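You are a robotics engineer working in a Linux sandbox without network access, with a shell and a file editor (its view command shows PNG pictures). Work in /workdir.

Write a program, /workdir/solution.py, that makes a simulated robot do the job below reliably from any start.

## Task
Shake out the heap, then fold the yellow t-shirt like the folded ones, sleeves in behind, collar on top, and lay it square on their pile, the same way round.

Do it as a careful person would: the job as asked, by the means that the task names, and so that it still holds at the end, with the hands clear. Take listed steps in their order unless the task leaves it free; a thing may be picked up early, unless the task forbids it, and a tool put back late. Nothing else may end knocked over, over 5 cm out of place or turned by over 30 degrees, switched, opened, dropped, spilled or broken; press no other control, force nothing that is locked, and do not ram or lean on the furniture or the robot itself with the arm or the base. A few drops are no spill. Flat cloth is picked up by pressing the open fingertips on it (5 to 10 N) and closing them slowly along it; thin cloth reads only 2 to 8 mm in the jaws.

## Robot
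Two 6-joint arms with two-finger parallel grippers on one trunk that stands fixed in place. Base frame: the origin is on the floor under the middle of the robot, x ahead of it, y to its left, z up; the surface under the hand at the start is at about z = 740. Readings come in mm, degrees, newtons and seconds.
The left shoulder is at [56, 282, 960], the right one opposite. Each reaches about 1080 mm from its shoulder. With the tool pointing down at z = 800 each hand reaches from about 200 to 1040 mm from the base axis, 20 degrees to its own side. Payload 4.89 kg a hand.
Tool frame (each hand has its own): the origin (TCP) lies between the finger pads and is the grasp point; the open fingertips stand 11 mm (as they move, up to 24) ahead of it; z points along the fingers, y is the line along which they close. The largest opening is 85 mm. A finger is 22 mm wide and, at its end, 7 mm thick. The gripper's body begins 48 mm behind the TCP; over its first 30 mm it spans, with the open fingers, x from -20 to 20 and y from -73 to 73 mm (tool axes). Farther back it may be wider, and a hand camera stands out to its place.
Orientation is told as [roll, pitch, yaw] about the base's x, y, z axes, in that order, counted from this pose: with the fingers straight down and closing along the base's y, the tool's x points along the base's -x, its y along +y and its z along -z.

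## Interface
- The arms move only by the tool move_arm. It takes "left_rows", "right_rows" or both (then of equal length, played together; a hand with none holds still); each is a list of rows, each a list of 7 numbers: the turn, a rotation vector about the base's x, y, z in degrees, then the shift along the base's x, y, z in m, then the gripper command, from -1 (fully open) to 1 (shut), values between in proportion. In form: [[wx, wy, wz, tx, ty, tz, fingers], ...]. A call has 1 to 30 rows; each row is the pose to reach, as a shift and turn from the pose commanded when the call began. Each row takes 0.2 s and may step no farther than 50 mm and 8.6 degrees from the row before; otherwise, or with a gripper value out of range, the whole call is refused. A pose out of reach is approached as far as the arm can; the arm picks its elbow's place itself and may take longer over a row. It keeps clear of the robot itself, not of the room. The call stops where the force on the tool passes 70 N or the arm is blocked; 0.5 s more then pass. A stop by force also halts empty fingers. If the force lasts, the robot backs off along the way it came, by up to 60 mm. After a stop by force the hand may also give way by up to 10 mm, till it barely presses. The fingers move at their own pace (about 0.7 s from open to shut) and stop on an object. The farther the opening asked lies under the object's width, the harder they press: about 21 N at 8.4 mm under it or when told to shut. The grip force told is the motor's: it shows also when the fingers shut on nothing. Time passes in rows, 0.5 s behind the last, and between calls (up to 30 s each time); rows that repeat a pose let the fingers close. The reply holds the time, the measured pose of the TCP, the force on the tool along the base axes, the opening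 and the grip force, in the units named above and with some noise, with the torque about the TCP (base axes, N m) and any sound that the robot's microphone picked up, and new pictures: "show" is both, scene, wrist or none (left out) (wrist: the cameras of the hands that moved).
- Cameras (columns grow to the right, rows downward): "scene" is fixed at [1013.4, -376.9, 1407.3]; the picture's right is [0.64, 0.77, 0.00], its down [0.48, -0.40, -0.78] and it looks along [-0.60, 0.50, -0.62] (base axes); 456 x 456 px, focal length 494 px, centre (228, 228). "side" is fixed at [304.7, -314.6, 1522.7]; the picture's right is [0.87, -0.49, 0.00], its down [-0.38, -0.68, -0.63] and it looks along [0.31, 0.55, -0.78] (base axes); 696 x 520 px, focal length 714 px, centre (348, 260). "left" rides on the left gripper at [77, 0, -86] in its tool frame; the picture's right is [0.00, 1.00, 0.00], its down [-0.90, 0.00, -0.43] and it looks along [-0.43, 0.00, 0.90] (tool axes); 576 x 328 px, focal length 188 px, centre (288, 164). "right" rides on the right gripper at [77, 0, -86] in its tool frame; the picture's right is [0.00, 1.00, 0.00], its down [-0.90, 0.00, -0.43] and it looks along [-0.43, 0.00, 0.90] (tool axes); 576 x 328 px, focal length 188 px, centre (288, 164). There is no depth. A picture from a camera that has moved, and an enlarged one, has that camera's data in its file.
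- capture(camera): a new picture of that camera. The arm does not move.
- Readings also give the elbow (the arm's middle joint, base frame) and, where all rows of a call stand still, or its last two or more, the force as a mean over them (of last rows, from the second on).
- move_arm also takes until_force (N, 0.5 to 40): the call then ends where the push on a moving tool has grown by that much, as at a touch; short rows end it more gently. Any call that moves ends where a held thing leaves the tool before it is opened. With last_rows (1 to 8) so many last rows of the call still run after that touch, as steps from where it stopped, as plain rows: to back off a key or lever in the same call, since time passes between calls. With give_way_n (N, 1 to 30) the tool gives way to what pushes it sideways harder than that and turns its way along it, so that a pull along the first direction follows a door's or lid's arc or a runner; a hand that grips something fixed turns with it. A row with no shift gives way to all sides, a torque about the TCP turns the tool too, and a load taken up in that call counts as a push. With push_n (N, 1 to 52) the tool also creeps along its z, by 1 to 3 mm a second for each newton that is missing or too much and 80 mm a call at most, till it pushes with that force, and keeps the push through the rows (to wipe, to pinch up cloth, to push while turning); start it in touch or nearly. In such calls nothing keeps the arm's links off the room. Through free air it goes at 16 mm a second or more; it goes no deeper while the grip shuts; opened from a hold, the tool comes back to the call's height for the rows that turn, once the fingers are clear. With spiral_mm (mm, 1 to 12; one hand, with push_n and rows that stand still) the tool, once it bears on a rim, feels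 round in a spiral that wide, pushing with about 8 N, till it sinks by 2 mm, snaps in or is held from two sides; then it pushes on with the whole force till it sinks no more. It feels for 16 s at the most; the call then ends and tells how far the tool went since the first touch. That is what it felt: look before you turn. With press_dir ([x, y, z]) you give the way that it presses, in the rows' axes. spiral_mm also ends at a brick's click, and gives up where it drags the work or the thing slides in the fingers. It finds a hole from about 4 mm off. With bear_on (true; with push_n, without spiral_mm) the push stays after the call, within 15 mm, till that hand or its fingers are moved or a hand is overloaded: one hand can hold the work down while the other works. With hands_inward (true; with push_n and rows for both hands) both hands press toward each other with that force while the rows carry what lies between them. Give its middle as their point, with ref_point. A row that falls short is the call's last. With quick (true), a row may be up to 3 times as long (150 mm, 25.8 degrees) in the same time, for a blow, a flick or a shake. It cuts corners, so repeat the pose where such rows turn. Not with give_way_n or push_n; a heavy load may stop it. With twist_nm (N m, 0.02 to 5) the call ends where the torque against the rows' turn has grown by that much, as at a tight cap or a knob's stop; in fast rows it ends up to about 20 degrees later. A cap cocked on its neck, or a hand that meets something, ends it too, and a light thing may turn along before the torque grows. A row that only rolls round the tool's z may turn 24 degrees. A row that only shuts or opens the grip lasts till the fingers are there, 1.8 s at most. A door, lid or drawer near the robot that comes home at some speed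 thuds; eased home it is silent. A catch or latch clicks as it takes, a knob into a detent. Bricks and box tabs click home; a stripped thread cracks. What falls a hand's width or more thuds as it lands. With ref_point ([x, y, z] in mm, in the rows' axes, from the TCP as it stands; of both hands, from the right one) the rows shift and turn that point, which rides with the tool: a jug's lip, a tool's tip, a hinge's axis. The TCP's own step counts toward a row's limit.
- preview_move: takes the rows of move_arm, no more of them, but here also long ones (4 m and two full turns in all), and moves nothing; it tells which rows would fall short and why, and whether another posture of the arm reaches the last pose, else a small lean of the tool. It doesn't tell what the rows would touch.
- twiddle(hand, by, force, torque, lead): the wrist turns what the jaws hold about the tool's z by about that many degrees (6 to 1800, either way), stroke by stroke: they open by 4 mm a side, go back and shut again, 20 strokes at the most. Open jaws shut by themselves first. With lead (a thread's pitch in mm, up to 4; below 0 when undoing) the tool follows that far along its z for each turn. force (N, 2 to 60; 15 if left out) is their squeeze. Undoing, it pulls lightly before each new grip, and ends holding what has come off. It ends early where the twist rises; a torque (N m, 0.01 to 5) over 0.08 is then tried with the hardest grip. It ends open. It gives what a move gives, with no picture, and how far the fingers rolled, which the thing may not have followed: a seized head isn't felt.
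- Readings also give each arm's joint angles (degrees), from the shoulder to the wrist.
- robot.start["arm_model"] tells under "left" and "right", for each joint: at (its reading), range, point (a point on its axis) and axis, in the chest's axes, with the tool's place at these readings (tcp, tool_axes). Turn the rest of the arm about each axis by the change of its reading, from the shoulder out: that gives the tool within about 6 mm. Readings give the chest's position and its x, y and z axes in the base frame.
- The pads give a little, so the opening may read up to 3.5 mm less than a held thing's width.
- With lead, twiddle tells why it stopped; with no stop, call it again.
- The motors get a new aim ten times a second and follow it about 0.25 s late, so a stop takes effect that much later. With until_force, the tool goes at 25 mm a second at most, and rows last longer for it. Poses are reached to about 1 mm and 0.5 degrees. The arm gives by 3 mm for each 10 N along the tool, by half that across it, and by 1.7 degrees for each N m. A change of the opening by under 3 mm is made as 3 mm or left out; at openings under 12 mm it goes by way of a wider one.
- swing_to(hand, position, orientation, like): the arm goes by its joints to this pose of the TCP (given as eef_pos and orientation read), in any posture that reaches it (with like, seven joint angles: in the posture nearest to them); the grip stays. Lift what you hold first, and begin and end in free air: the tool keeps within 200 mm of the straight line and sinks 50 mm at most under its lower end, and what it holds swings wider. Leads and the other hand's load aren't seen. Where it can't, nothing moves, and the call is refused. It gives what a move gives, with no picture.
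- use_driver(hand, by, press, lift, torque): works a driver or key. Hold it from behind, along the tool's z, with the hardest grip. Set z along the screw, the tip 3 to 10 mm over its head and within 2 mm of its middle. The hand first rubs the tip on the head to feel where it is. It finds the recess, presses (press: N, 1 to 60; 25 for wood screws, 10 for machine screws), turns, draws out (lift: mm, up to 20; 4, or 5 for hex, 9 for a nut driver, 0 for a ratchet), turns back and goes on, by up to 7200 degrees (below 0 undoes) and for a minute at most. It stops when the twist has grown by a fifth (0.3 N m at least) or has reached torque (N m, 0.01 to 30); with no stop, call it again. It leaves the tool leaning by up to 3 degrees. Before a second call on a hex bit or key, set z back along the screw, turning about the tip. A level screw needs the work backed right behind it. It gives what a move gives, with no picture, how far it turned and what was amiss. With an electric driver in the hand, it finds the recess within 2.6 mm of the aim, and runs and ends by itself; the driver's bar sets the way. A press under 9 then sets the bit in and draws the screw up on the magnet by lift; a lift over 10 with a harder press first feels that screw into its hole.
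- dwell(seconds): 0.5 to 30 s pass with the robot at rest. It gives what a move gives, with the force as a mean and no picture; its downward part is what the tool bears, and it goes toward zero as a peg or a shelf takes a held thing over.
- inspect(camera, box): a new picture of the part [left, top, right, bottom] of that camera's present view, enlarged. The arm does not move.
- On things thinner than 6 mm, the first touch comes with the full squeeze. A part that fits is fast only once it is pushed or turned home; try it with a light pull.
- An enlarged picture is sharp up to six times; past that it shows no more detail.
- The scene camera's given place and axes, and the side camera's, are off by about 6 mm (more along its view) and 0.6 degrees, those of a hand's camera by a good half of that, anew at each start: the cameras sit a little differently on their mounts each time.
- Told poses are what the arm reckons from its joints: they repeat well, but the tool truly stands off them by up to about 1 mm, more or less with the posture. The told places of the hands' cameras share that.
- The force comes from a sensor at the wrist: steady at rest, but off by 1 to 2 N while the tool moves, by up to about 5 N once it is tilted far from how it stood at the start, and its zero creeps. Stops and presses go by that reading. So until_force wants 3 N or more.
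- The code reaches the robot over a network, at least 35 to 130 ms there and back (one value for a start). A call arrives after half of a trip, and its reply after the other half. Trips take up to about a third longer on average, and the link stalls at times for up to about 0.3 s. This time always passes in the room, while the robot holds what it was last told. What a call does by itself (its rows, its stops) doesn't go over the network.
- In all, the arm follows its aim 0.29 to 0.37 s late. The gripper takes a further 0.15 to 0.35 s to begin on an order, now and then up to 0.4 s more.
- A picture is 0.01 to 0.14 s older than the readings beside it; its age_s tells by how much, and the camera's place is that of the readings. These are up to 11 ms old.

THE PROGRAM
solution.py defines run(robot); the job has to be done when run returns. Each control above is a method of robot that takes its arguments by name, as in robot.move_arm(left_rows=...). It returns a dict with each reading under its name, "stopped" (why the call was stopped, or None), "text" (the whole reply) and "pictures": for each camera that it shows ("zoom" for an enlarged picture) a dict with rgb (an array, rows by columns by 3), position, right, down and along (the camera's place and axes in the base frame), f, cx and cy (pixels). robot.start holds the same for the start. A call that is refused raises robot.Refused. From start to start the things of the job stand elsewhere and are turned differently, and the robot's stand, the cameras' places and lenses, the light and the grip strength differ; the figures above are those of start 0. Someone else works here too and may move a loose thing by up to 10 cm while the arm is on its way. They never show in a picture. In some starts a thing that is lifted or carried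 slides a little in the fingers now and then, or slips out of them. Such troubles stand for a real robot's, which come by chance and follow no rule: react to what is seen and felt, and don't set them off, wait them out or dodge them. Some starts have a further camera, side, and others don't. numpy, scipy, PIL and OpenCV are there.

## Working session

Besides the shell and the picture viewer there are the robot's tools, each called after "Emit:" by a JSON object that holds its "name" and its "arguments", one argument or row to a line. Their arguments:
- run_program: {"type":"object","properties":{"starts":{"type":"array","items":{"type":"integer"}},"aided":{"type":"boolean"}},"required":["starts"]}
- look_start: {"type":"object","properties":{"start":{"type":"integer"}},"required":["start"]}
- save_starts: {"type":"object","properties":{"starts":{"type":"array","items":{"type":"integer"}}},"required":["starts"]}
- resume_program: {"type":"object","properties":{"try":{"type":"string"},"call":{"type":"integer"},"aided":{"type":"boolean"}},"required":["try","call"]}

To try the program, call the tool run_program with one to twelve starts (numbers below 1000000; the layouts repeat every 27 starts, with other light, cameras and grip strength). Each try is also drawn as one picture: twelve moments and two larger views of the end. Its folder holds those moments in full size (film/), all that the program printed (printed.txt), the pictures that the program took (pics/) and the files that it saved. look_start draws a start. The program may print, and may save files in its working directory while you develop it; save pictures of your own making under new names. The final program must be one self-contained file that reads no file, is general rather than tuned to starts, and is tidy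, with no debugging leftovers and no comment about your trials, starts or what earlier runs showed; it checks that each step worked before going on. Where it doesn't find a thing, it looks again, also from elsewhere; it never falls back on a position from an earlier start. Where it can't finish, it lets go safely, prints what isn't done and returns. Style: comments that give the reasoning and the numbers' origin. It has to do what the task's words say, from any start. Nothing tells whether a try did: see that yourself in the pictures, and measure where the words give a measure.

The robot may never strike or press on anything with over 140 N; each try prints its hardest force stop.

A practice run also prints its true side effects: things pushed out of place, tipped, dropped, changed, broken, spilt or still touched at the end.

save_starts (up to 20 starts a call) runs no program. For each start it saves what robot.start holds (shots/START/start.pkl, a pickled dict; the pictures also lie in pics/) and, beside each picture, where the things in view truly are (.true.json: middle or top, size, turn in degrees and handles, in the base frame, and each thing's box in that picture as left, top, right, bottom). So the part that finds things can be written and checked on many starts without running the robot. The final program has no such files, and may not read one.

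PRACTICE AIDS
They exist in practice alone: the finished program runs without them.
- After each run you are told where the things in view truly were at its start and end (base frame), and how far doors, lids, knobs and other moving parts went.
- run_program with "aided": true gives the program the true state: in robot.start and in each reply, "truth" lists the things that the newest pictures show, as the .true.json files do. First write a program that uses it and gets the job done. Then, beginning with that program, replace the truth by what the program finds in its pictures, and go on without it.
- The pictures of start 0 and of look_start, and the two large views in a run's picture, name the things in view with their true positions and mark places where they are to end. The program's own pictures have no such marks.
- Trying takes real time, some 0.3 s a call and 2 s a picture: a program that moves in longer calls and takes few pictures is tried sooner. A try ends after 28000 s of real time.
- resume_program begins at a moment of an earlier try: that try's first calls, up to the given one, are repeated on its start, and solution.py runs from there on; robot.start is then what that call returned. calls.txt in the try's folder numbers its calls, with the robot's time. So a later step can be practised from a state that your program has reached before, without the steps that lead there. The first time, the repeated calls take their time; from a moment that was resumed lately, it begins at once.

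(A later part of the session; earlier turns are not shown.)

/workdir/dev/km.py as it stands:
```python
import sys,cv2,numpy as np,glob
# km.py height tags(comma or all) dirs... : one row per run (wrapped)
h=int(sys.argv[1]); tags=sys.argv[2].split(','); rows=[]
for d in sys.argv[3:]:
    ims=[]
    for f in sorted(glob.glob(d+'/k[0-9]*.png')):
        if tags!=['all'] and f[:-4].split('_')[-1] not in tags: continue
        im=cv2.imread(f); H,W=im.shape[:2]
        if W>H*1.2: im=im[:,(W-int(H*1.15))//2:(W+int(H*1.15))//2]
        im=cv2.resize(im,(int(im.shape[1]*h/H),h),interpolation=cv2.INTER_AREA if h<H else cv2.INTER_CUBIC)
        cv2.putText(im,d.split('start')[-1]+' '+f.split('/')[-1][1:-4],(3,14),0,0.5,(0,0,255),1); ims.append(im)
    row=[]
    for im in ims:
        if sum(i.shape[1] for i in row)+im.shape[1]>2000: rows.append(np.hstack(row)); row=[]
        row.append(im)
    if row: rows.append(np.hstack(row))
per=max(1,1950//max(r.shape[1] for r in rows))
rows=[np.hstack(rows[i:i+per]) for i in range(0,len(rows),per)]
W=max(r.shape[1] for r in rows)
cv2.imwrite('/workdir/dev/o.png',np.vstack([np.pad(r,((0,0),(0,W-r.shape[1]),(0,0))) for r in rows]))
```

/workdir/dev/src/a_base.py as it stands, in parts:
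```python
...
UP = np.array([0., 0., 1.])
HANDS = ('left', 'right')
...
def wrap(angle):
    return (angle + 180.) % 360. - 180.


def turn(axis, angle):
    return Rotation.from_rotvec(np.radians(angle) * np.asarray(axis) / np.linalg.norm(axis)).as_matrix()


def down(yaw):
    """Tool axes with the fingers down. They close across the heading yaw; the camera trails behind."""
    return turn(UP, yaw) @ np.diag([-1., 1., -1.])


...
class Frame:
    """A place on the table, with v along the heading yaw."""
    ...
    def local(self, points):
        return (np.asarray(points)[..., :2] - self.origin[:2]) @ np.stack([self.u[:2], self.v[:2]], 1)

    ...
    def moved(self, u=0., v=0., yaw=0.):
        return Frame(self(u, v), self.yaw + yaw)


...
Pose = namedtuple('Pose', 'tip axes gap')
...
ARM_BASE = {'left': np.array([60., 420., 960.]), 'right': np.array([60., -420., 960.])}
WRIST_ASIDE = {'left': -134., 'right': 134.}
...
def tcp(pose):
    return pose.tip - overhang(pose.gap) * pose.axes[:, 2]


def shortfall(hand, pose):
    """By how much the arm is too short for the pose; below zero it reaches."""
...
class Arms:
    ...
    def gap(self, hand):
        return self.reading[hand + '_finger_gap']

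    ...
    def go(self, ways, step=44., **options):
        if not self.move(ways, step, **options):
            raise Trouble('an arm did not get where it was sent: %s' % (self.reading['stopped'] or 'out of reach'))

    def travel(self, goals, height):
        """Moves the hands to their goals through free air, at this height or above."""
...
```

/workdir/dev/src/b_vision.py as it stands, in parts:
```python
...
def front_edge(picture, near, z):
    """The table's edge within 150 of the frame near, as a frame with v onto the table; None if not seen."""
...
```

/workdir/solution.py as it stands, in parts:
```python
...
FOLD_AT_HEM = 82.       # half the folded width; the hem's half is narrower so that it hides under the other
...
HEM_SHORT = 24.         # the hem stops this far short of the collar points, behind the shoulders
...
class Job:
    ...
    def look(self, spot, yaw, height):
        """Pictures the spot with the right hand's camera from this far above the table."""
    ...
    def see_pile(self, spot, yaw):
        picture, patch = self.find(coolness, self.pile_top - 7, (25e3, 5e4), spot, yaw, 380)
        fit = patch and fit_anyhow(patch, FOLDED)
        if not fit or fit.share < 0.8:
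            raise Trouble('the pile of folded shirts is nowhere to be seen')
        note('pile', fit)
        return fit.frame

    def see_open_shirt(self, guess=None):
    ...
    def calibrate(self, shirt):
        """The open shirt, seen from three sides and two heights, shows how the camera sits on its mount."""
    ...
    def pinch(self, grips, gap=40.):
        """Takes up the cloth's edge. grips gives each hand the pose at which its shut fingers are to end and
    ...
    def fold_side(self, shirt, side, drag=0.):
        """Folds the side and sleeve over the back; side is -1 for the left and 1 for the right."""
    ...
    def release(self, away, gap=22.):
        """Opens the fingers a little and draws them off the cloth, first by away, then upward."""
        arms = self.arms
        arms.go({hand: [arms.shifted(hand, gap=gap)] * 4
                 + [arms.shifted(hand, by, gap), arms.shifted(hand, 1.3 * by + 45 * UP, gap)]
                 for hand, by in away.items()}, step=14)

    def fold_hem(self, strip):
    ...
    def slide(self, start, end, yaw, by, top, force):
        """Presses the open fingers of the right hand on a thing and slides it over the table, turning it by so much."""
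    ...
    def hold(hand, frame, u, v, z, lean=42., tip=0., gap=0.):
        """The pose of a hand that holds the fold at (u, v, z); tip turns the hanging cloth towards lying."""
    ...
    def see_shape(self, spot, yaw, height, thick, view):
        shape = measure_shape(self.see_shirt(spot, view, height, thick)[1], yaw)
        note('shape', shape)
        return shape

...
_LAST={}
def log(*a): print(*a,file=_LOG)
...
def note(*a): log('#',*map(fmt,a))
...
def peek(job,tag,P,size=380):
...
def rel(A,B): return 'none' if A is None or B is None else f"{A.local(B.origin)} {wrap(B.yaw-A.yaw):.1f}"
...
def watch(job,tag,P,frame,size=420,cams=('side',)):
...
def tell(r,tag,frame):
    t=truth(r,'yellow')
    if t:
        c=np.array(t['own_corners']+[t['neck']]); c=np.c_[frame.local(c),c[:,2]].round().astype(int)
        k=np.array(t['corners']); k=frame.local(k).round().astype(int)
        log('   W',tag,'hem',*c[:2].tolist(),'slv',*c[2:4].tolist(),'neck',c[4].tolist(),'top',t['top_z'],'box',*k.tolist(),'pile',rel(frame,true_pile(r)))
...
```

```bash
cd /workdir && cat > dev/src/t4.py <<'E'
import os,re
def start_no():
    m=re.search(r'start(\d+)',os.getcwd()); return int(m.group(1)) if m else None
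VARS=[dict(m='E2',short=10,hem=82,over=48,th=60,apart=58),
      dict(m='E2',short=10,hem=82,over=48,th=80,apart=58),
      dict(m='E2',short=10,hem=80,over=60,th=70,apart=52),
      dict(m='E1',short=10,hem=80,over=60,th=70),
      dict(m='E1',short=10,hem=68,over=60,th=80),
      dict(m='L2',short=10,hem=82,depth=58,gap=60,push=9,apart=55),
      dict(m='L1',short=10,hem=74,depth=62,gap=66,push=9),
      dict(m='D2',short=10,hem=82),
      dict(m='D1',short=10,hem=82),
      dict(m='A1',short=14,hem=74),
      dict(m='A2',short=14,hem=68),
      ]
def pinch2(self,grips,gap,push):
    def poses(gaps, lift=0.):
        return {hand: [Pose(pose.tip + outward * now / 2 + lift * UP, pose.axes, now) for now in gaps]
                for hand, (pose, outward) in grips.items()}
    self.arms.travel({hand: way[0] for hand, way in poses([gap], 50).items()}, self.table + 70)
    self.arms.go(poses([gap], 6), step=20)
    self.arms.go(poses([gap] * 4 + list(np.linspace(gap, 0, 9)[1:]) + [0, 0], 6), push_n=push, press_dir=[0, 0, -1])
    return all(self.arms.gap(hand) > 1.8 for hand in grips)
def grip(hand,frame,u,v,z,th=0.,lean=35.,gap=0.):
    axes=down(frame.yaw-90)
    if hand=='left': axes=turn(frame.v,-lean)@axes
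    return Pose(frame(u,v,z),turn(frame.u,th)@axes,gap)
def run(robot):
    try: run_(robot)
    except Exception as e:
        import traceback; log(traceback.format_exc()); print('EXC',repr(e)[:100])
def run_(robot):
    global FOLD_AT_HEM,HEM_SHORT
    n=start_no(); V=VARS[(n//27-1)%len(VARS)]; M=V['m']
    log('# V',V); FOLD_AT_HEM=V['hem']; HEM_SHORT=V['short']
    self=Job(robot); top=self.pile_top=780.; arms=self.arms; T=self.table
    shirt = self.see_open_shirt().frame
    self.calibrate(shirt)
    pile = self.see_pile(None, 0.)
    shirt = self.see_open_shirt(shirt).frame
    edge=front_edge(self.look(shirt(80,-30),shirt.yaw-90,330),shirt.moved(u=80,v=-40),T); note('edge',edge,rel(shirt,edge))
    shirt = self.fold_side(shirt, -1, 65)
    shirt = self.fold_side(shirt, 1)
    strip = self.see_shape(shirt(0, 225), shirt.yaw, 380, 6, shirt.yaw + 90)
    us={'right':0.} if M[1]=='1' else {'left':-V.get('apart',60),'right':V.get('apart',60)}
    self.slide(strip.frame(0,250),strip.frame(0,205),strip.frame.yaw,0,T+10,4)
    strip = self.see_shape(strip.frame(0,180), shirt.yaw, 380, 6, shirt.yaw + 90)
    if M[0]=='D':
        f=strip.frame; axes={'left':down(f.yaw-90),'right':down(f.yaw+90)}; ac={'left':-60.,'right':60.}
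        s0=strip.length-36; e0=36-V['short']+20
        log('# pinched',self.pinch({h:(Pose(f(ac[h],s0,T+3),axes[h],0),f.v) for h in HANDS},44))
        mid,half=(s0+e0)/2,(s0-e0)/2
        arms.go({h:[Pose(f(ac[h],mid+half*np.cos(np.pi*p),T+3+0.65*half*np.sin(np.pi*p)+22*p),axes[h],0) for p in np.linspace(0,1,23)[1:]] for h in HANDS})
        self.release({h:-30*f.v+2*UP for h in HANDS},24)
        bundle=self.see_shape(f(0,110),f.yaw+180,340,10,f.yaw); peek(self,'bundle',f(0,110,750),300)
        goal=pile(-20,215)
        p0=bundle.frame(0,85)
        self.slide(p0,pile(-260,215),f.yaw,-180,T+15,4)
        bundle=self.see_shape(pile(-260,240),pile.yaw,340,10,f.yaw-90)
        self.slide(bundle.frame(0,85),pile(-260,240),pile.yaw-90,wrap(pile.yaw-bundle.frame.yaw),T+15,4) if 0 else None
        self.slide(bundle.frame(0,80),pile(-30,222),pile.yaw-90,wrap(pile.yaw-bundle.frame.yaw),T+15,4)
        bundle=self.see_shape(pile(-30,250),pile.yaw,340,10,f.yaw-45); peek(self,'ready',pile(0,250,750),400)
        f=bundle.frame
        log('# pinched',pinch2(self,{h:(self.hold(h,f,u,28,T+12),-f.v) for h,u in us.items()},44,8))
        arms.go({h:[self.hold(h,f,u,22,T+40),self.hold(h,pile,u,135,T+85,50),self.hold(h,pile,u,0,top+40,50)] for h,u in us.items()},step=15)
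        watch(self,'up',pile(0,100,800),pile,cams=('scene',))
        arms.go({h:[self.hold(h,pile,u,-84,top+18,50)] for h,u in us.items()},step=15)
        watch(self,'laid',pile(0,0,800),pile,cams=('scene',))
        self.release({h:-30*pile.v+3*UP for h in us},24)
    else:
        frame = self.fold_hem(strip)
        bundle = self.see_shape(frame(0, 335), frame.yaw, 340, 10, frame.yaw)
        peek(self, 'bundle', frame(0, 335, 750), 300)
        goal = edge(0,150) if M[0]=='E' else bundle.frame(20,55)
        self.slide(bundle.frame(0,105), goal, bundle.frame.yaw, -180, T + 15, 4)
        bundle = self.see_shape(goal, bundle.frame.yaw - 175, 340, 10, bundle.frame.yaw - 90)
        L=bundle.length
        if M[0]=='A':
            f=bundle.frame.moved(yaw=180)
            log('# pinched',pinch2(self,{h:(self.hold(h,f,u,-28,T+12),f.v) for h,u in us.items()},55,8))
            arms.go({h:[self.hold(h,f,u,-28-152*(1-np.cos(a)),T+6+250*np.sin(a)) for a in np.linspace(0,np.pi/2,12)[1:]] for h,u in us.items()})
            watch(self,'up',f(0,-180,900),f,cams=('scene',))
            way=[(125,235,10),(120,205,20),(50,150,30),(-40,70,45),(-92,12,58)]
            arms.go({h:[self.hold(h,pile,u,v,top+z,56,t) for v,z,t in way] for h,u in us.items()},step=25)
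            watch(self,'laid',pile(0,0,800),pile,cams=('scene',))
            self.release({h:-45*pile.v+5*UP for h in us},24)
        else:
            if M[0]=='E':
                o=V['over']; th=V['th']
                self.slide(bundle.frame(0,105),edge(0,L-o-105),edge.yaw-90,wrap(edge.yaw+180-bundle.frame.yaw),T+15,4)
                bundle=self.see_shape(edge(0,60),edge.yaw+180,340,10,edge.yaw-90); peek(self,'ready',edge(0,60,750),300)
                log('# at edge',rel(edge,bundle.frame),bundle.length)
                f=Frame(edge(edge.local(bundle.frame(0,L-30))[0],0),edge.yaw); v0=-14.
                arms.travel({h:grip(h,f,u,-90,T+90,20,gap=70) for h,u in us.items()},T+90)
                arms.go({h:[grip(h,f,u,-85,T-5,th,gap=70),grip(h,f,u,v0,T-5,th,gap=70)] for h,u in us.items()},step=20)
                watch(self,'open',f(0,-20,745),f,260,cams=('scene','right'))
                arms.go({h:[grip(h,f,u,v0,T+5-g/7,th,gap=g) for g in (60,50,40,30,20,10,0,0,0,0)] for h,u in us.items()})
                watch(self,'pinched',f(0,-20,745),f,260,cams=('scene',))
                d=o+v0
            else:
                f=Frame(bundle.frame(0,L),bundle.frame.yaw+180); d=v0=V['depth']; th=0
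                log('# pinched',pinch2(self,{h:(self.hold(h,f,u,d,T+14,35),0*UP) for h,u in us.items()},V['gap'],V['push']))
                watch(self,'pinched',f(0,60,760),f,320,cams=('scene',))
            R=L-d-8
            arms.go({h:[grip(h,f,u,v0+(R-25)*(1-np.cos(a)),T+6+(R+70)*np.sin(a),th*(1-a/np.pi*2)) for a in np.linspace(0,np.pi/2,14)[1:]] for h,u in us.items()})
            watch(self,'up',f(0,R,900),f,cams=('scene',))
            end=110-d
            arms.go({h:[grip(h,pile,u,-100,T+R+76,0,50)] for h,u in us.items()},step=30)
            arms.go({h:[grip(h,pile,u,-100,top+R+20,0,50)]*3 for h,u in us.items()},step=15)
            watch(self,'hang',pile(0,-100,880),pile,cams=('right',))
            way=[(end-(end+104)*(1-np.sin(a)),14+(R-4)*np.cos(a),-30*a/np.pi*2) for a in np.linspace(0,np.pi/2,16)]
            arms.go({h:[grip(h,pile,u,v,top+z,t,50) for v,z,t in way] for h,u in us.items()},step=22)
            watch(self,'laid',pile(0,0,800),pile,cams=('scene',))
            self.release({h: 35 * pile.v + 6 * UP for h in us}, 24)
    laid = self.see_shape(pile.origin, pile.yaw, 380, self.pile_top + 10 - self.table, pile.yaw - 90)
    peek(self, 'pile', pile(0, 0, 790), 300)
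    tell(_LAST['r'],'end',pile); log('# laid rel',rel(pile,laid.frame))
E
cat dev/src/{a_base,b_vision,c_job,z_dbg,t4}.py > solution.py; python3 -c "import ast;ast.parse(open('solution.py').read())"
cat > dev/chk.py <<'E'
import sys; sys.path.insert(0,'/workdir/dev')
exec(open('/workdir/dev/src/a_base.py').read())
def joints(hand,pose):
    R=pose.axes; d=tcp(pose)-242*R[:,2]-ARM_BASE[hand]
    q1=np.arctan2(d[1],d[0])-np.arcsin(WRIST_ASIDE[hand]/max(np.hypot(*d[:2]),135))
    a=np.array([np.cos(q1),np.sin(q1),0]); l=np.cross(UP,a); ax5=np.cross(R[:,2],l); ax5/=np.linalg.norm(ax5)
    q7=np.degrees(np.arctan2(-np.cross(ax5,-R[:,0])@R[:,2],ax5@-R[:,0])); q6=np.degrees(np.arccos(R[:,2]@l))
    return dict(sf=round(shortfall(hand,pose)),q1=round(np.degrees(q1)),q6=round(q6),q7=round(q7),W=(d+ARM_BASE[hand]).round(),link=ax5.round(1))
def grip(hand,frame,u,v,z,th=0.,lean=35.,gap=0.):
    axes=down(frame.yaw-90)
    if hand=='left': axes=turn(frame.v,-lean)@axes
    return Pose(frame(u,v,z),turn(frame.u,th)@axes,gap)
if __name__=='__main__':
  f=Frame((474.7,-137.2),44.5).moved(u=80,v=-89)
  for th in (0,30,60,70,80):
    for h,u in (('left',-58),('right',58)):
        print(th,h,joints(h,grip(h,f,u,-85,735,th)))
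  pile=Frame((796,-370),48.8)
  for v,z,t in ((-100,1000,0),(0,950,-15),(75,794,-30),(120,850,-30)):
    for h,u in (('left',-58),('right',58)): print(v,h,joints(h,grip(h,pile,u,v,z,t,50)))
E
python3 dev/chk.py
```

```text
0 left {'sf': -278, 'q1': -59, 'q6': 82, 'q7': 11, 'W': array([ 259., -166.,  953.]), 'link': array([ 0.4, -0.7,  0.6])}
0 right {'sf': -531, 'q1': -11, 'q6': 90, 'q7': -35, 'W': array([ 447., -358., 1001.]), 'link': array([ 1. , -0.2,  0. ])}
30 left {'sf': -226, 'q1': -68, 'q6': 53, 'q7': 4, 'W': array([ 181., -242.,  924.]), 'link': array([ 0.3, -0.8,  0.5])}
30 right {'sf': -640, 'q1': -33, 'q6': 61, 'q7': -14, 'W': array([ 352., -451.,  965.]), 'link': array([ 0.8, -0.5,  0.1])}
60 left {'sf': -169, 'q1': -74, 'q6': 26, 'q7': -6, 'W': array([ 124., -298.,  844.]), 'link': array([ 0.3, -0.9,  0.4])}
60 right {'sf': -679, 'q1': -57, 'q6': 32, 'q7': 23, 'W': array([ 283., -519.,  868.]), 'link': array([ 0.5, -0.8, -0.3])}
70 left {'sf': -149, 'q1': -75, 'q6': 18, 'q7': -12, 'W': array([ 113., -310.,  810.]), 'link': array([ 0.2, -0.9,  0.4])}
70 right {'sf': -665, 'q1': -63, 'q6': 26, 'q7': 42, 'W': array([ 269., -533.,  826.]), 'link': array([ 0.4, -0.7, -0.6])}
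80 left {'sf': -120, 'q1': -76, 'q6': 10, 'q7': -26, 'W': array([ 106., -316.,  773.]), 'link': array([ 0.2, -0.8,  0.5])}
80 right {'sf': -631, 'q1': -66, 'q6': 23, 'q7': 65, 'W': array([ 260., -541.,  781.]), 'link': array([ 0.2, -0.4, -0.9])}
-100 left {'sf': -27, 'q1': -46, 'q6': 86, 'q7': 3, 'W': array([ 533., -273., 1171.]), 'link': array([ 0.4, -0.5,  0.8])}
-100 right {'sf': -126, 'q1': -16, 'q6': 90, 'q7': -25, 'W': array([ 774., -483., 1266.]), 'link': array([ 1. , -0.3,  0. ])}
0 left {'sf': -59, 'q1': -36, 'q6': 103, 'q7': 8, 'W': array([ 628., -164., 1115.]), 'link': array([ 0.5, -0.4,  0.8])}
0 right {'sf': -39, 'q1': -5, 'q6': 102, 'q7': -37, 'W': array([ 885., -356., 1207.]), 'link': array([ 1. , -0.1, -0.2])}
75 left {'sf': -58, 'q1': -28, 'q6': 119, 'q7': 15, 'W': array([705., -77., 942.]), 'link': array([ 0.6, -0.3,  0.8])}
75 right {'sf': 32, 'q1': 2, 'q6': 111, 'q7': -47, 'W': array([ 977., -252., 1024.]), 'link': array([ 0.9,  0. , -0.4])}
120 left {'sf': -60, 'q1': -25, 'q6': 121, 'q7': 13, 'W': array([734., -43., 998.]), 'link': array([ 0.6, -0.3,  0.8])}
120 right {'sf': 77, 'q1': 4, 'q6': 111, 'q7': -49, 'W': array([1006., -218., 1080.]), 'link': array([ 0.9,  0.1, -0.4])}
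```

```bash
cd /workdir && python3 - <<'E'
s=open('dev/src/t4.py').read()
s=s.replace("over=48,th=60,apart=58","over=48,th=35,apart=58").replace("over=48,th=80,apart=58","over=48,th=50,apart=58").replace("over=60,th=70,apart=52","over=60,th=45,apart=52")
s=s.replace("hem=80,over=60,th=70)","hem=80,over=60,th=50)").replace("hem=68,over=60,th=80)","hem=68,over=60,th=70)")
s=s.replace("shirt.moved(u=80,v=-40)","shirt.moved(u=140,v=-40)").replace("self.look(shirt(80,-30)","self.look(shirt(140,-30)")
old=s[s.index("                arms.travel({h:grip(h,f,u,-90"):s.index("                watch(self,'pinched',f(0,-20,745)")]
new='''                G=70.; c,sn=np.cos(np.radians(th)),np.sin(np.radians(th)); v0=-10.
                def gp(h,u,g,back=0.,up=0.):
                    # the upper finger stays just above the cloth at the edge
                    return grip(h,f,u,v0-g/2*c-back,T+8+g/G*10-g/2*sn+up,th,gap=g)
                arms.travel({h:gp(h,u,G,45,80) for h,u in us.items()},T+90)
                arms.go({h:[gp(h,u,G,45),gp(h,u,G)] for h,u in us.items()},step=20)
                watch(self,'open',f(0,-20,745),f,260,cams=('scene','right'))
                arms.go({h:[gp(h,u,g) for g in (60,50,40,30,20,10,0,0,0,0)] for h,u in us.items()})
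'''
s=s.replace(old,new)
s=s.replace("way=[(end-(end+104)*(1-np.sin(a)),14+(R-4)*np.cos(a),-30*a/np.pi*2)","way=[(end-(end+104)*(1-np.sin(a)),14+(R-4)*np.cos(a),0)")
open('dev/src/t4.py','w').write(s)
E
cat dev/src/{a_base,b_vision,c_job,z_dbg,t4}.py > solution.py; python3 -c "import ast;ast.parse(open('solution.py').read())"
```

```text
(no output)
```

Emit:
{"name": "run_program", "arguments": {
  "starts": [30,57,84,111,138,165,192,219,246,273,300],
  "aided": true
}}

```text
start 30: the program ran to its end; ended at 130 s after 60 calls; force stops 0; side effects: none; picture: runs/020_start30/film.png
truly, at the start (base frame, mm): yellow t-shirt middle [643.0, 23.0, 742.0], its own corners (two of the hem, then the upper outer ends) [[591.0, -257.0, 742.0], [361.0, -16.0, 742.0], [552.0, 285.0, 743.0], [900.0, -80.0, 743.0]], the middle of its top edge [790.0, 163.0, 742.0], 100% lying open; folded green t-shirt middle [796.0, -370.0, 771.0], turned -42.0 degrees; folded blue t-shirt middle [809.0, -365.0, 750.0], turned -44.0 degrees
truly, at the end (base frame, mm): yellow t-shirt middle [563.0, -241.0, 751.0], its own corners (two of the hem, then the upper outer ends) [[493.0, -298.0, 742.0], [512.0, -335.0, 741.0], [529.0, -234.0, 747.0], [562.0, -295.0, 755.0]], the middle of its top edge [487.0, -319.0, 727.0], 28% lying open; folded green t-shirt middle [796.0, -370.0, 771.0], turned -42.0 degrees; folded blue t-shirt middle [809.0, -365.0, 750.0], turned -44.0 degrees
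EXC Trouble('an arm did not get where it was sent: out of reach')

start 57: the program ran to its end; ended at 133 s after 62 calls; force stops 0; side effects: none; picture: runs/020_start57/film.png
truly, at the start (base frame, mm): yellow t-shirt middle [643.0, 23.0, 742.0], its own corners (two of the hem, then the upper outer ends) [[591.0, -257.0, 742.0], [361.0, -16.0, 742.0], [552.0, 285.0, 743.0], [900.0, -80.0, 743.0]], the middle of its top edge [790.0, 163.0, 742.0], 100% lying open; folded green t-shirt middle [796.0, -370.0, 771.0], turned -42.0 degrees; folded blue t-shirt middle [809.0, -365.0, 750.0], turned -44.0 degrees
truly, at the end (base frame, mm): yellow t-shirt middle [563.0, -244.0, 751.0], its own corners (two of the hem, then the upper outer ends) [[486.0, -303.0, 738.0], [511.0, -334.0, 739.0], [534.0, -244.0, 754.0], [556.0, -282.0, 756.0]], the middle of its top edge [487.0, -319.0, 728.0], 27% lying open; folded green t-shirt middle [796.0, -370.0, 771.0], turned -42.0 degrees; folded blue t-shirt middle [809.0, -365.0, 750.0], turned -44.0 degrees
EXC Trouble('an arm did not get where it was sent: out of reach')

start 84: the program ran to its end; ended at 127 s after 60 calls; force stops 0; side effects: none; picture: runs/020_start84/film.png
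truly, at the start (base frame, mm): yellow t-shirt middle [643.0, 23.0, 742.0], its own corners (two of the hem, then the upper outer ends) [[591.0, -257.0, 742.0], [361.0, -16.0, 742.0], [552.0, 285.0, 743.0], [900.0, -80.0, 743.0]], the middle of its top edge [790.0, 163.0, 742.0], 100% lying open; folded green t-shirt middle [796.0, -370.0, 771.0], turned -42.0 degrees; folded blue t-shirt middle [809.0, -365.0, 750.0], turned -44.0 degrees
truly, at the end (base frame, mm): yellow t-shirt middle [554.0, -253.0, 750.0], its own corners (two of the hem, then the upper outer ends) [[483.0, -314.0, 729.0], [507.0, -340.0, 731.0], [521.0, -251.0, 753.0], [551.0, -292.0, 760.0]], the middle of its top edge [485.0, -322.0, 713.0], 26% lying open; folded green t-shirt middle [796.0, -370.0, 771.0], turned -42.0 degrees; folded blue t-shirt middle [809.0, -365.0, 750.0], turned -44.0 degrees
EXC Trouble('an arm did not get where it was sent: out of reach')

start 111: the program ran to its end; ended at 130 s after 60 calls; force stops 0; side effects: none; picture: runs/020_start111/film.png
truly, at the start (base frame, mm): yellow t-shirt middle [643.0, 23.0, 742.0], its own corners (two of the hem, then the upper outer ends) [[591.0, -257.0, 742.0], [361.0, -16.0, 742.0], [552.0, 285.0, 743.0], [900.0, -80.0, 743.0]], the middle of its top edge [790.0, 163.0, 742.0], 100% lying open; folded green t-shirt middle [796.0, -370.0, 771.0], turned -42.0 degrees; folded blue t-shirt middle [809.0, -365.0, 750.0], turned -44.0 degrees
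truly, at the end (base frame, mm): yellow t-shirt middle [555.0, -252.0, 750.0], its own corners (two of the hem, then the upper outer ends) [[481.0, -311.0, 728.0], [506.0, -335.0, 734.0], [527.0, -252.0, 755.0], [557.0, -300.0, 757.0]], the middle of its top edge [485.0, -321.0, 715.0], 26% lying open; folded green t-shirt middle [796.0, -370.0, 771.0], turned -42.0 degrees; folded blue t-shirt middle [809.0, -365.0, 750.0], turned -44.0 degrees
EXC Trouble('an arm did not get where it was sent: out of reach')

start 138: the program ran to its end; ended at 126 s after 58 calls; force stops 0; side effects: none; picture: runs/020_start138/film.png
truly, at the start (base frame, mm): yellow t-shirt middle [643.0, 23.0, 742.0], its own corners (two of the hem, then the upper outer ends) [[591.0, -257.0, 742.0], [361.0, -16.0, 742.0], [552.0, 285.0, 743.0], [900.0, -80.0, 743.0]], the middle of its top edge [790.0, 163.0, 742.0], 100% lying open; folded green t-shirt middle [796.0, -370.0, 771.0], turned -42.0 degrees; folded blue t-shirt middle [809.0, -365.0, 750.0], turned -44.0 degrees
truly, at the end (base frame, mm): yellow t-shirt middle [554.0, -250.0, 750.0], its own corners (two of the hem, then the upper outer ends) [[494.0, -312.0, 734.0], [490.0, -325.0, 740.0], [517.0, -247.0, 753.0], [555.0, -303.0, 757.0]], the middle of its top edge [486.0, -325.0, 718.0], 26% lying open; folded green t-shirt middle [796.0, -370.0, 771.0], turned -42.0 degrees; folded blue t-shirt middle [809.0, -365.0, 750.0], turned -44.0 degrees
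EXC Trouble('an arm did not get where it was sent: out of reach')

start 165: the program ran to its end; ended at 135 s after 63 calls; force stops 0; side effects: kid tee is still touched; picture: runs/020_start165/film.png
truly, at the start (base frame, mm): yellow t-shirt middle [643.0, 23.0, 742.0], its own corners (two of the hem, then the upper outer ends) [[591.0, -257.0, 742.0], [361.0, -16.0, 742.0], [552.0, 285.0, 743.0], [900.0, -80.0, 743.0]], the middle of its top edge [790.0, 163.0, 742.0], 100% lying open; folded green t-shirt middle [796.0, -370.0, 771.0], turned -42.0 degrees; folded blue t-shirt middle [809.0, -365.0, 750.0], turned -44.0 degrees
truly, at the end (base frame, mm): yellow t-shirt middle [824.0, -339.0, 796.0], its own corners (two of the hem, then the upper outer ends) [[801.0, -330.0, 804.0], [841.0, -368.0, 807.0], [817.0, -302.0, 790.0], [862.0, -341.0, 799.0]], the middle of its top edge [813.0, -358.0, 810.0], 14% lying open; folded green t-shirt middle [796.0, -370.0, 771.0], turned -42.0 degrees; folded blue t-shirt middle [809.0, -365.0, 750.0], turned -44.0 degrees
EXC Trouble('an arm did not get where it was sent: out of reach')

start 192: the program ran to its end; ended at 139 s after 69 calls; force stops 0; side effects: none; picture: runs/020_start192/film.png
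truly, at the start (base frame, mm): yellow t-shirt middle [643.0, 23.0, 742.0], its own corners (two of the hem, then the upper outer ends) [[591.0, -257.0, 742.0], [361.0, -16.0, 742.0], [552.0, 285.0, 743.0], [900.0, -80.0, 743.0]], the middle of its top edge [790.0, 163.0, 742.0], 100% lying open; folded green t-shirt middle [796.0, -370.0, 771.0], turned -42.0 degrees; folded blue t-shirt middle [809.0, -365.0, 750.0], turned -44.0 degrees
truly, at the end (base frame, mm): yellow t-shirt middle [827.0, -334.0, 808.0], its own corners (two of the hem, then the upper outer ends) [[832.0, -331.0, 824.0], [840.0, -341.0, 831.0], [803.0, -300.0, 812.0], [887.0, -343.0, 801.0]], the middle of its top edge [815.0, -336.0, 826.0], 16% lying open; folded green t-shirt middle [796.0, -370.0, 771.0], turned -42.0 degrees; folded blue t-shirt middle [809.0, -365.0, 750.0], turned -44.0 degrees

start 219: the program ran to its end; ended at 159 s after 78 calls; force stops 0; side effects: none; picture: runs/020_start219/film.png
truly, at the start (base frame, mm): yellow t-shirt middle [643.0, 23.0, 742.0], its own corners (two of the hem, then the upper outer ends) [[591.0, -257.0, 742.0], [361.0, -16.0, 742.0], [552.0, 285.0, 743.0], [900.0, -80.0, 743.0]], the middle of its top edge [790.0, 163.0, 742.0], 100% lying open; folded green t-shirt middle [796.0, -370.0, 771.0], turned -42.0 degrees; folded blue t-shirt middle [809.0, -365.0, 750.0], turned -44.0 degrees
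truly, at the end (base frame, mm): yellow t-shirt middle [792.0, -374.0, 793.0], its own corners (two of the hem, then the upper outer ends) [[868.0, -265.0, 779.0], [909.0, -291.0, 785.0], [775.0, -367.0, 793.0], [757.0, -414.0, 799.0]], the middle of its top edge [850.0, -313.0, 789.0], 30% lying open; folded green t-shirt middle [790.0, -377.0, 771.0], turned -41.0 degrees; folded blue t-shirt middle [807.0, -367.0, 750.0], turned -44.0 degrees

start 246: the program ran to its end; ended at 144 s after 73 calls; force stops 0; side effects: none; picture: runs/020_start246/film.png
truly, at the start (base frame, mm): yellow t-shirt middle [643.0, 23.0, 742.0], its own corners (two of the hem, then the upper outer ends) [[591.0, -257.0, 742.0], [361.0, -16.0, 742.0], [552.0, 285.0, 743.0], [900.0, -80.0, 743.0]], the middle of its top edge [790.0, 163.0, 742.0], 100% lying open; folded green t-shirt middle [796.0, -370.0, 771.0], turned -42.0 degrees; folded blue t-shirt middle [809.0, -365.0, 750.0], turned -44.0 degrees
truly, at the end (base frame, mm): yellow t-shirt middle [915.0, -199.0, 754.0], its own corners (two of the hem, then the upper outer ends) [[797.0, -70.0, 757.0], [839.0, -43.0, 752.0], [925.0, -244.0, 770.0], [947.0, -290.0, 766.0]], the middle of its top edge [880.0, -268.0, 742.0], 34% lying open; folded green t-shirt middle [768.0, -349.0, 771.0], turned -65.0 degrees; folded blue t-shirt middle [812.0, -363.0, 750.0], turned -50.0 degrees
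EXC Trouble('an arm did not get where it was sent: stopped in row 4 (right hand): the held thing left th

start 273: the program ran to its end; ended at 133 s after 65 calls; force stops 0; side effects: none; picture: runs/020_start273/film.png
truly, at the start (base frame, mm): yellow t-shirt middle [643.0, 23.0, 742.0], its own corners (two of the hem, then the upper outer ends) [[591.0, -257.0, 742.0], [361.0, -16.0, 742.0], [552.0, 285.0, 743.0], [900.0, -80.0, 743.0]], the middle of its top edge [790.0, 163.0, 742.0], 100% lying open; folded green t-shirt middle [796.0, -370.0, 771.0], turned -42.0 degrees; folded blue t-shirt middle [809.0, -365.0, 750.0], turned -44.0 degrees
truly, at the end (base frame, mm): yellow t-shirt middle [792.0, -361.0, 799.0], its own corners (two of the hem, then the upper outer ends) [[828.0, -321.0, 794.0], [862.0, -319.0, 797.0], [792.0, -297.0, 802.0], [856.0, -351.0, 806.0]], the middle of its top edge [858.0, -271.0, 776.0], 26% lying open; folded green t-shirt middle [796.0, -370.0, 771.0], turned -42.0 degrees; folded blue t-shirt middle [809.0, -365.0, 750.0], turned -44.0 degrees

start 300: the program ran to its end; ended at 141 s after 65 calls; force stops 0; side effects: none; picture: runs/020_start300/film.png
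truly, at the start (base frame, mm): yellow t-shirt middle [643.0, 23.0, 742.0], its own corners (two of the hem, then the upper outer ends) [[591.0, -257.0, 742.0], [361.0, -16.0, 742.0], [552.0, 285.0, 743.0], [900.0, -80.0, 743.0]], the middle of its top edge [790.0, 163.0, 742.0], 100% lying open; folded green t-shirt middle [796.0, -370.0, 771.0], turned -42.0 degrees; folded blue t-shirt middle [809.0, -365.0, 750.0], turned -44.0 degrees
truly, at the end (base frame, mm): yellow t-shirt middle [791.0, -368.0, 795.0], its own corners (two of the hem, then the upper outer ends) [[823.0, -316.0, 789.0], [864.0, -338.0, 786.0], [792.0, -290.0, 802.0], [862.0, -351.0, 791.0]], the middle of its top edge [864.0, -270.0, 777.0], 27% lying open; folded green t-shirt middle [796.0, -370.0, 771.0], turned -42.0 degrees; folded blue t-shirt middle [809.0, -365.0, 750.0], turned -45.0 degrees
```

```bash
cd /workdir; for s in 30 57 84 111 138 165 192 219 246 273 300; do echo == $s $(grep '# V' runs/020_start$s/log.txt); grep -E 'W (up|end)|laid rel|at edge|>>.*reach|>>.*left' runs/020_start$s/log.txt | cut -c1-250; grep '# shape' runs/020_start$s/log.txt | tail -1; done; python3 dev/km.py 300 all runs/020_start{30,219,246,273,300}
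```

```text
== 30 # V {'m': 'E2', 'short': 10, 'hem': 82, 'over': 48, 'th': 35, 'apart': 58}
# at edge [ -0.5 182.3] 179.8 216.80213278032736
      >> ['left hand out of reach, approached as far as the arm can: row 16 (row 16: the arm would meet the other arm; short by 43.0 mm and 5.0 degrees)', 'right hand out of reach, approached as far as the arm can: row 16 (row 16: the arm would meet 
# shape (frame=F(637.6,-169.7,-135.7) length=216.80 widths=[183.  193.1] bulge=1.15)
== 57 # V {'m': 'E2', 'short': 10, 'hem': 82, 'over': 48, 'th': 50, 'apart': 58}
# at edge [  0.1 180.6] 179.9 216.36455703257005
      >> ['left hand out of reach, approached as far as the arm can: row 14 (row 14: the arm would meet the other arm; short by 15.0 mm and 2.0 degrees)']
# shape (frame=F(638.4,-171.6,-135.4) length=216.36 widths=[184.4 192.2] bulge=0.76)
== 84 # V {'m': 'E2', 'short': 10, 'hem': 80, 'over': 60, 'th': 45, 'apart': 52}
# at edge [ -0.6 169.5] 180.0 214.46132444139937
      >> ['left hand out of reach, approached as far as the arm can: row 15 (row 15: the arm would meet the other arm; short by 41.0 mm and 5.0 degrees)', 'right hand out of reach, approached as far as the arm can: row 15 (row 15: the arm would meet 
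# shape (frame=F(628.2,-179.0,-135.0) length=214.46 widths=[182.7 191.6] bulge=1.43)
== 111 # V {'m': 'E1', 'short': 10, 'hem': 80, 'over': 60, 'th': 50}
# at edge [ -0.  165.9] 179.7 209.70582968804712
      >> ["right hand out of reach, approached as far as the arm can: row 7 (row 7: the arm would meet the robot's body; short by 14.0 mm and 3.0 degrees)"]
# shape (frame=F(627.4,-181.3,-135.7) length=209.71 widths=[186.6 187.8] bulge=2.28)
== 138 # V {'m': 'E1', 'short': 10, 'hem': 68, 'over': 60, 'th': 70}
# at edge [ -1.2 168.1] -179.2 207.78505936120703
      >> ["right hand out of reach, approached as far as the arm can: row 10 (row 10: the arm would meet the robot's body; short by 24.0 mm and 8.0 degrees)"]
# shape (frame=F(628.0,-179.4,-134.9) length=207.79 widths=[173.2 191.4] bulge=1.48)
== 165 # V {'m': 'L2', 'short': 10, 'hem': 82, 'depth': 58, 'gap': 60, 'push': 9, 'apart': 55}
   W up hem [-23, 182, 962] [30, 172, 976] slv [-33, 207, 939] [28, 204, 959] neck [1, 166, 961] top 1001.0 box [-89, 168] [91, 173] [88, 234] [-83, 259] pile none
# shape (frame=F(679.8,130.8,-130.8) length=226.64 widths=[188.9 192.7] bulge=1.19)
== 192 # V {'m': 'L1', 'short': 10, 'hem': 74, 'depth': 62, 'gap': 66, 'push': 9}
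   W up hem [3, 170, 944] [12, 159, 953] slv [-36, 194, 942] [28, 194, 959] neck [-2, 168, 925] top 996.0 box [-69, 251] [-63, 136] [74, 140] [76, 234] pile none
   W end hem [2, 53, 824] [15, 50, 831] slv [-40, 57, 812] [52, 79, 801] neck [-7, 38, 826] top 878.0 box [-78, 93] [-80, -5] [89, -16] [59, 119] pile [ 0.6 -0.3] -1.3
# laid rel [  4.7 -28.9] 3.0
# shape (frame=F(780.4,-394.3,52.3) length=164.01 widths=[180.  174.2] bulge=6.49)
== 219 # V {'m': 'D2', 'short': 10, 'hem': 82}
   W up hem [-7, 192, 751] [32, 193, 756] slv [-16, 70, 793] [0, 29, 805] neck [1, 155, 752] top 831.0 box [-87, 200] [-88, -4] [85, -7] [90, 198] pile [ 0.6 -5.7] -1.3
   W end hem [-14, 127, 779] [34, 134, 785] slv [-17, -11, 793] [0, -58, 799] neck [4, 79, 789] top 818.0 box [-83, 132] [-90, -93] [86, -99] [82, 131] pile [ 0.4 -8.5] -0.3
# laid rel [  -4.8 -106.2] -5.7
# shape (frame=F(722.3,-447.6,43.5) length=241.90 widths=[187.5 208.4] bulge=1.25)
== 246 # V {'m': 'D1', 'short': 10, 'hem': 82}
      >> ['stopped in row 4 (right hand): the held thing left the tool; the commanded pose is now the measured one']
# shape (frame=F(830.8,-237.0,44.5) length=200.35 widths=[324.8 270.2] bulge=7.70)
== 273 # V {'m': 'A1', 'short': 14, 'hem': 74}
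   W up hem [-23, -229, 814] [0, -211, 790] slv [-48, -193, 854] [20, -194, 844] neck [-26, -206, 772] top 1006.0 box [-78, -226] [25, -243] [69, -157] [-73, -143] pile none
   W end hem [-9, 58, 794] [16, 82, 797] slv [-51, 53, 802] [32, 54, 806] neck [-19, 116, 776] top 823.0 box [-105, 107] [-79, -99] [73, -76] [76, 123] pile [-0.4  0.4] -0.8
# laid rel [   1.5 -103.9] 4.5
# shape (frame=F(728.6,-449.7,53.3) length=225.31 widths=[168.3 190.5] bulge=1.02)
== 300 # V {'m': 'A2', 'short': 14, 'hem': 68}
   W up hem [-25, -183, 816] [27, -182, 818] slv [-53, -165, 845] [35, -172, 832] neck [-10, -145, 770] top 1008.0 box [-92, -152] [-76, -219] [46, -234] [78, -158] pile [ 404.2 -318.4] -5.5
   W end hem [-16, 61, 789] [30, 72, 786] slv [-56, 61, 802] [37, 60, 791] neck [-15, 123, 777] top 817.0 box [-104, 104] [-79, -104] [72, -99] [86, 115] pile [-0.8  2.8] -1.1
# laid rel [   0.4 -111.4] 2.0
# shape (frame=F(722.1,-457.1,51.0) length=237.58 widths=[161.3 196.7] bulge=2.07)
```

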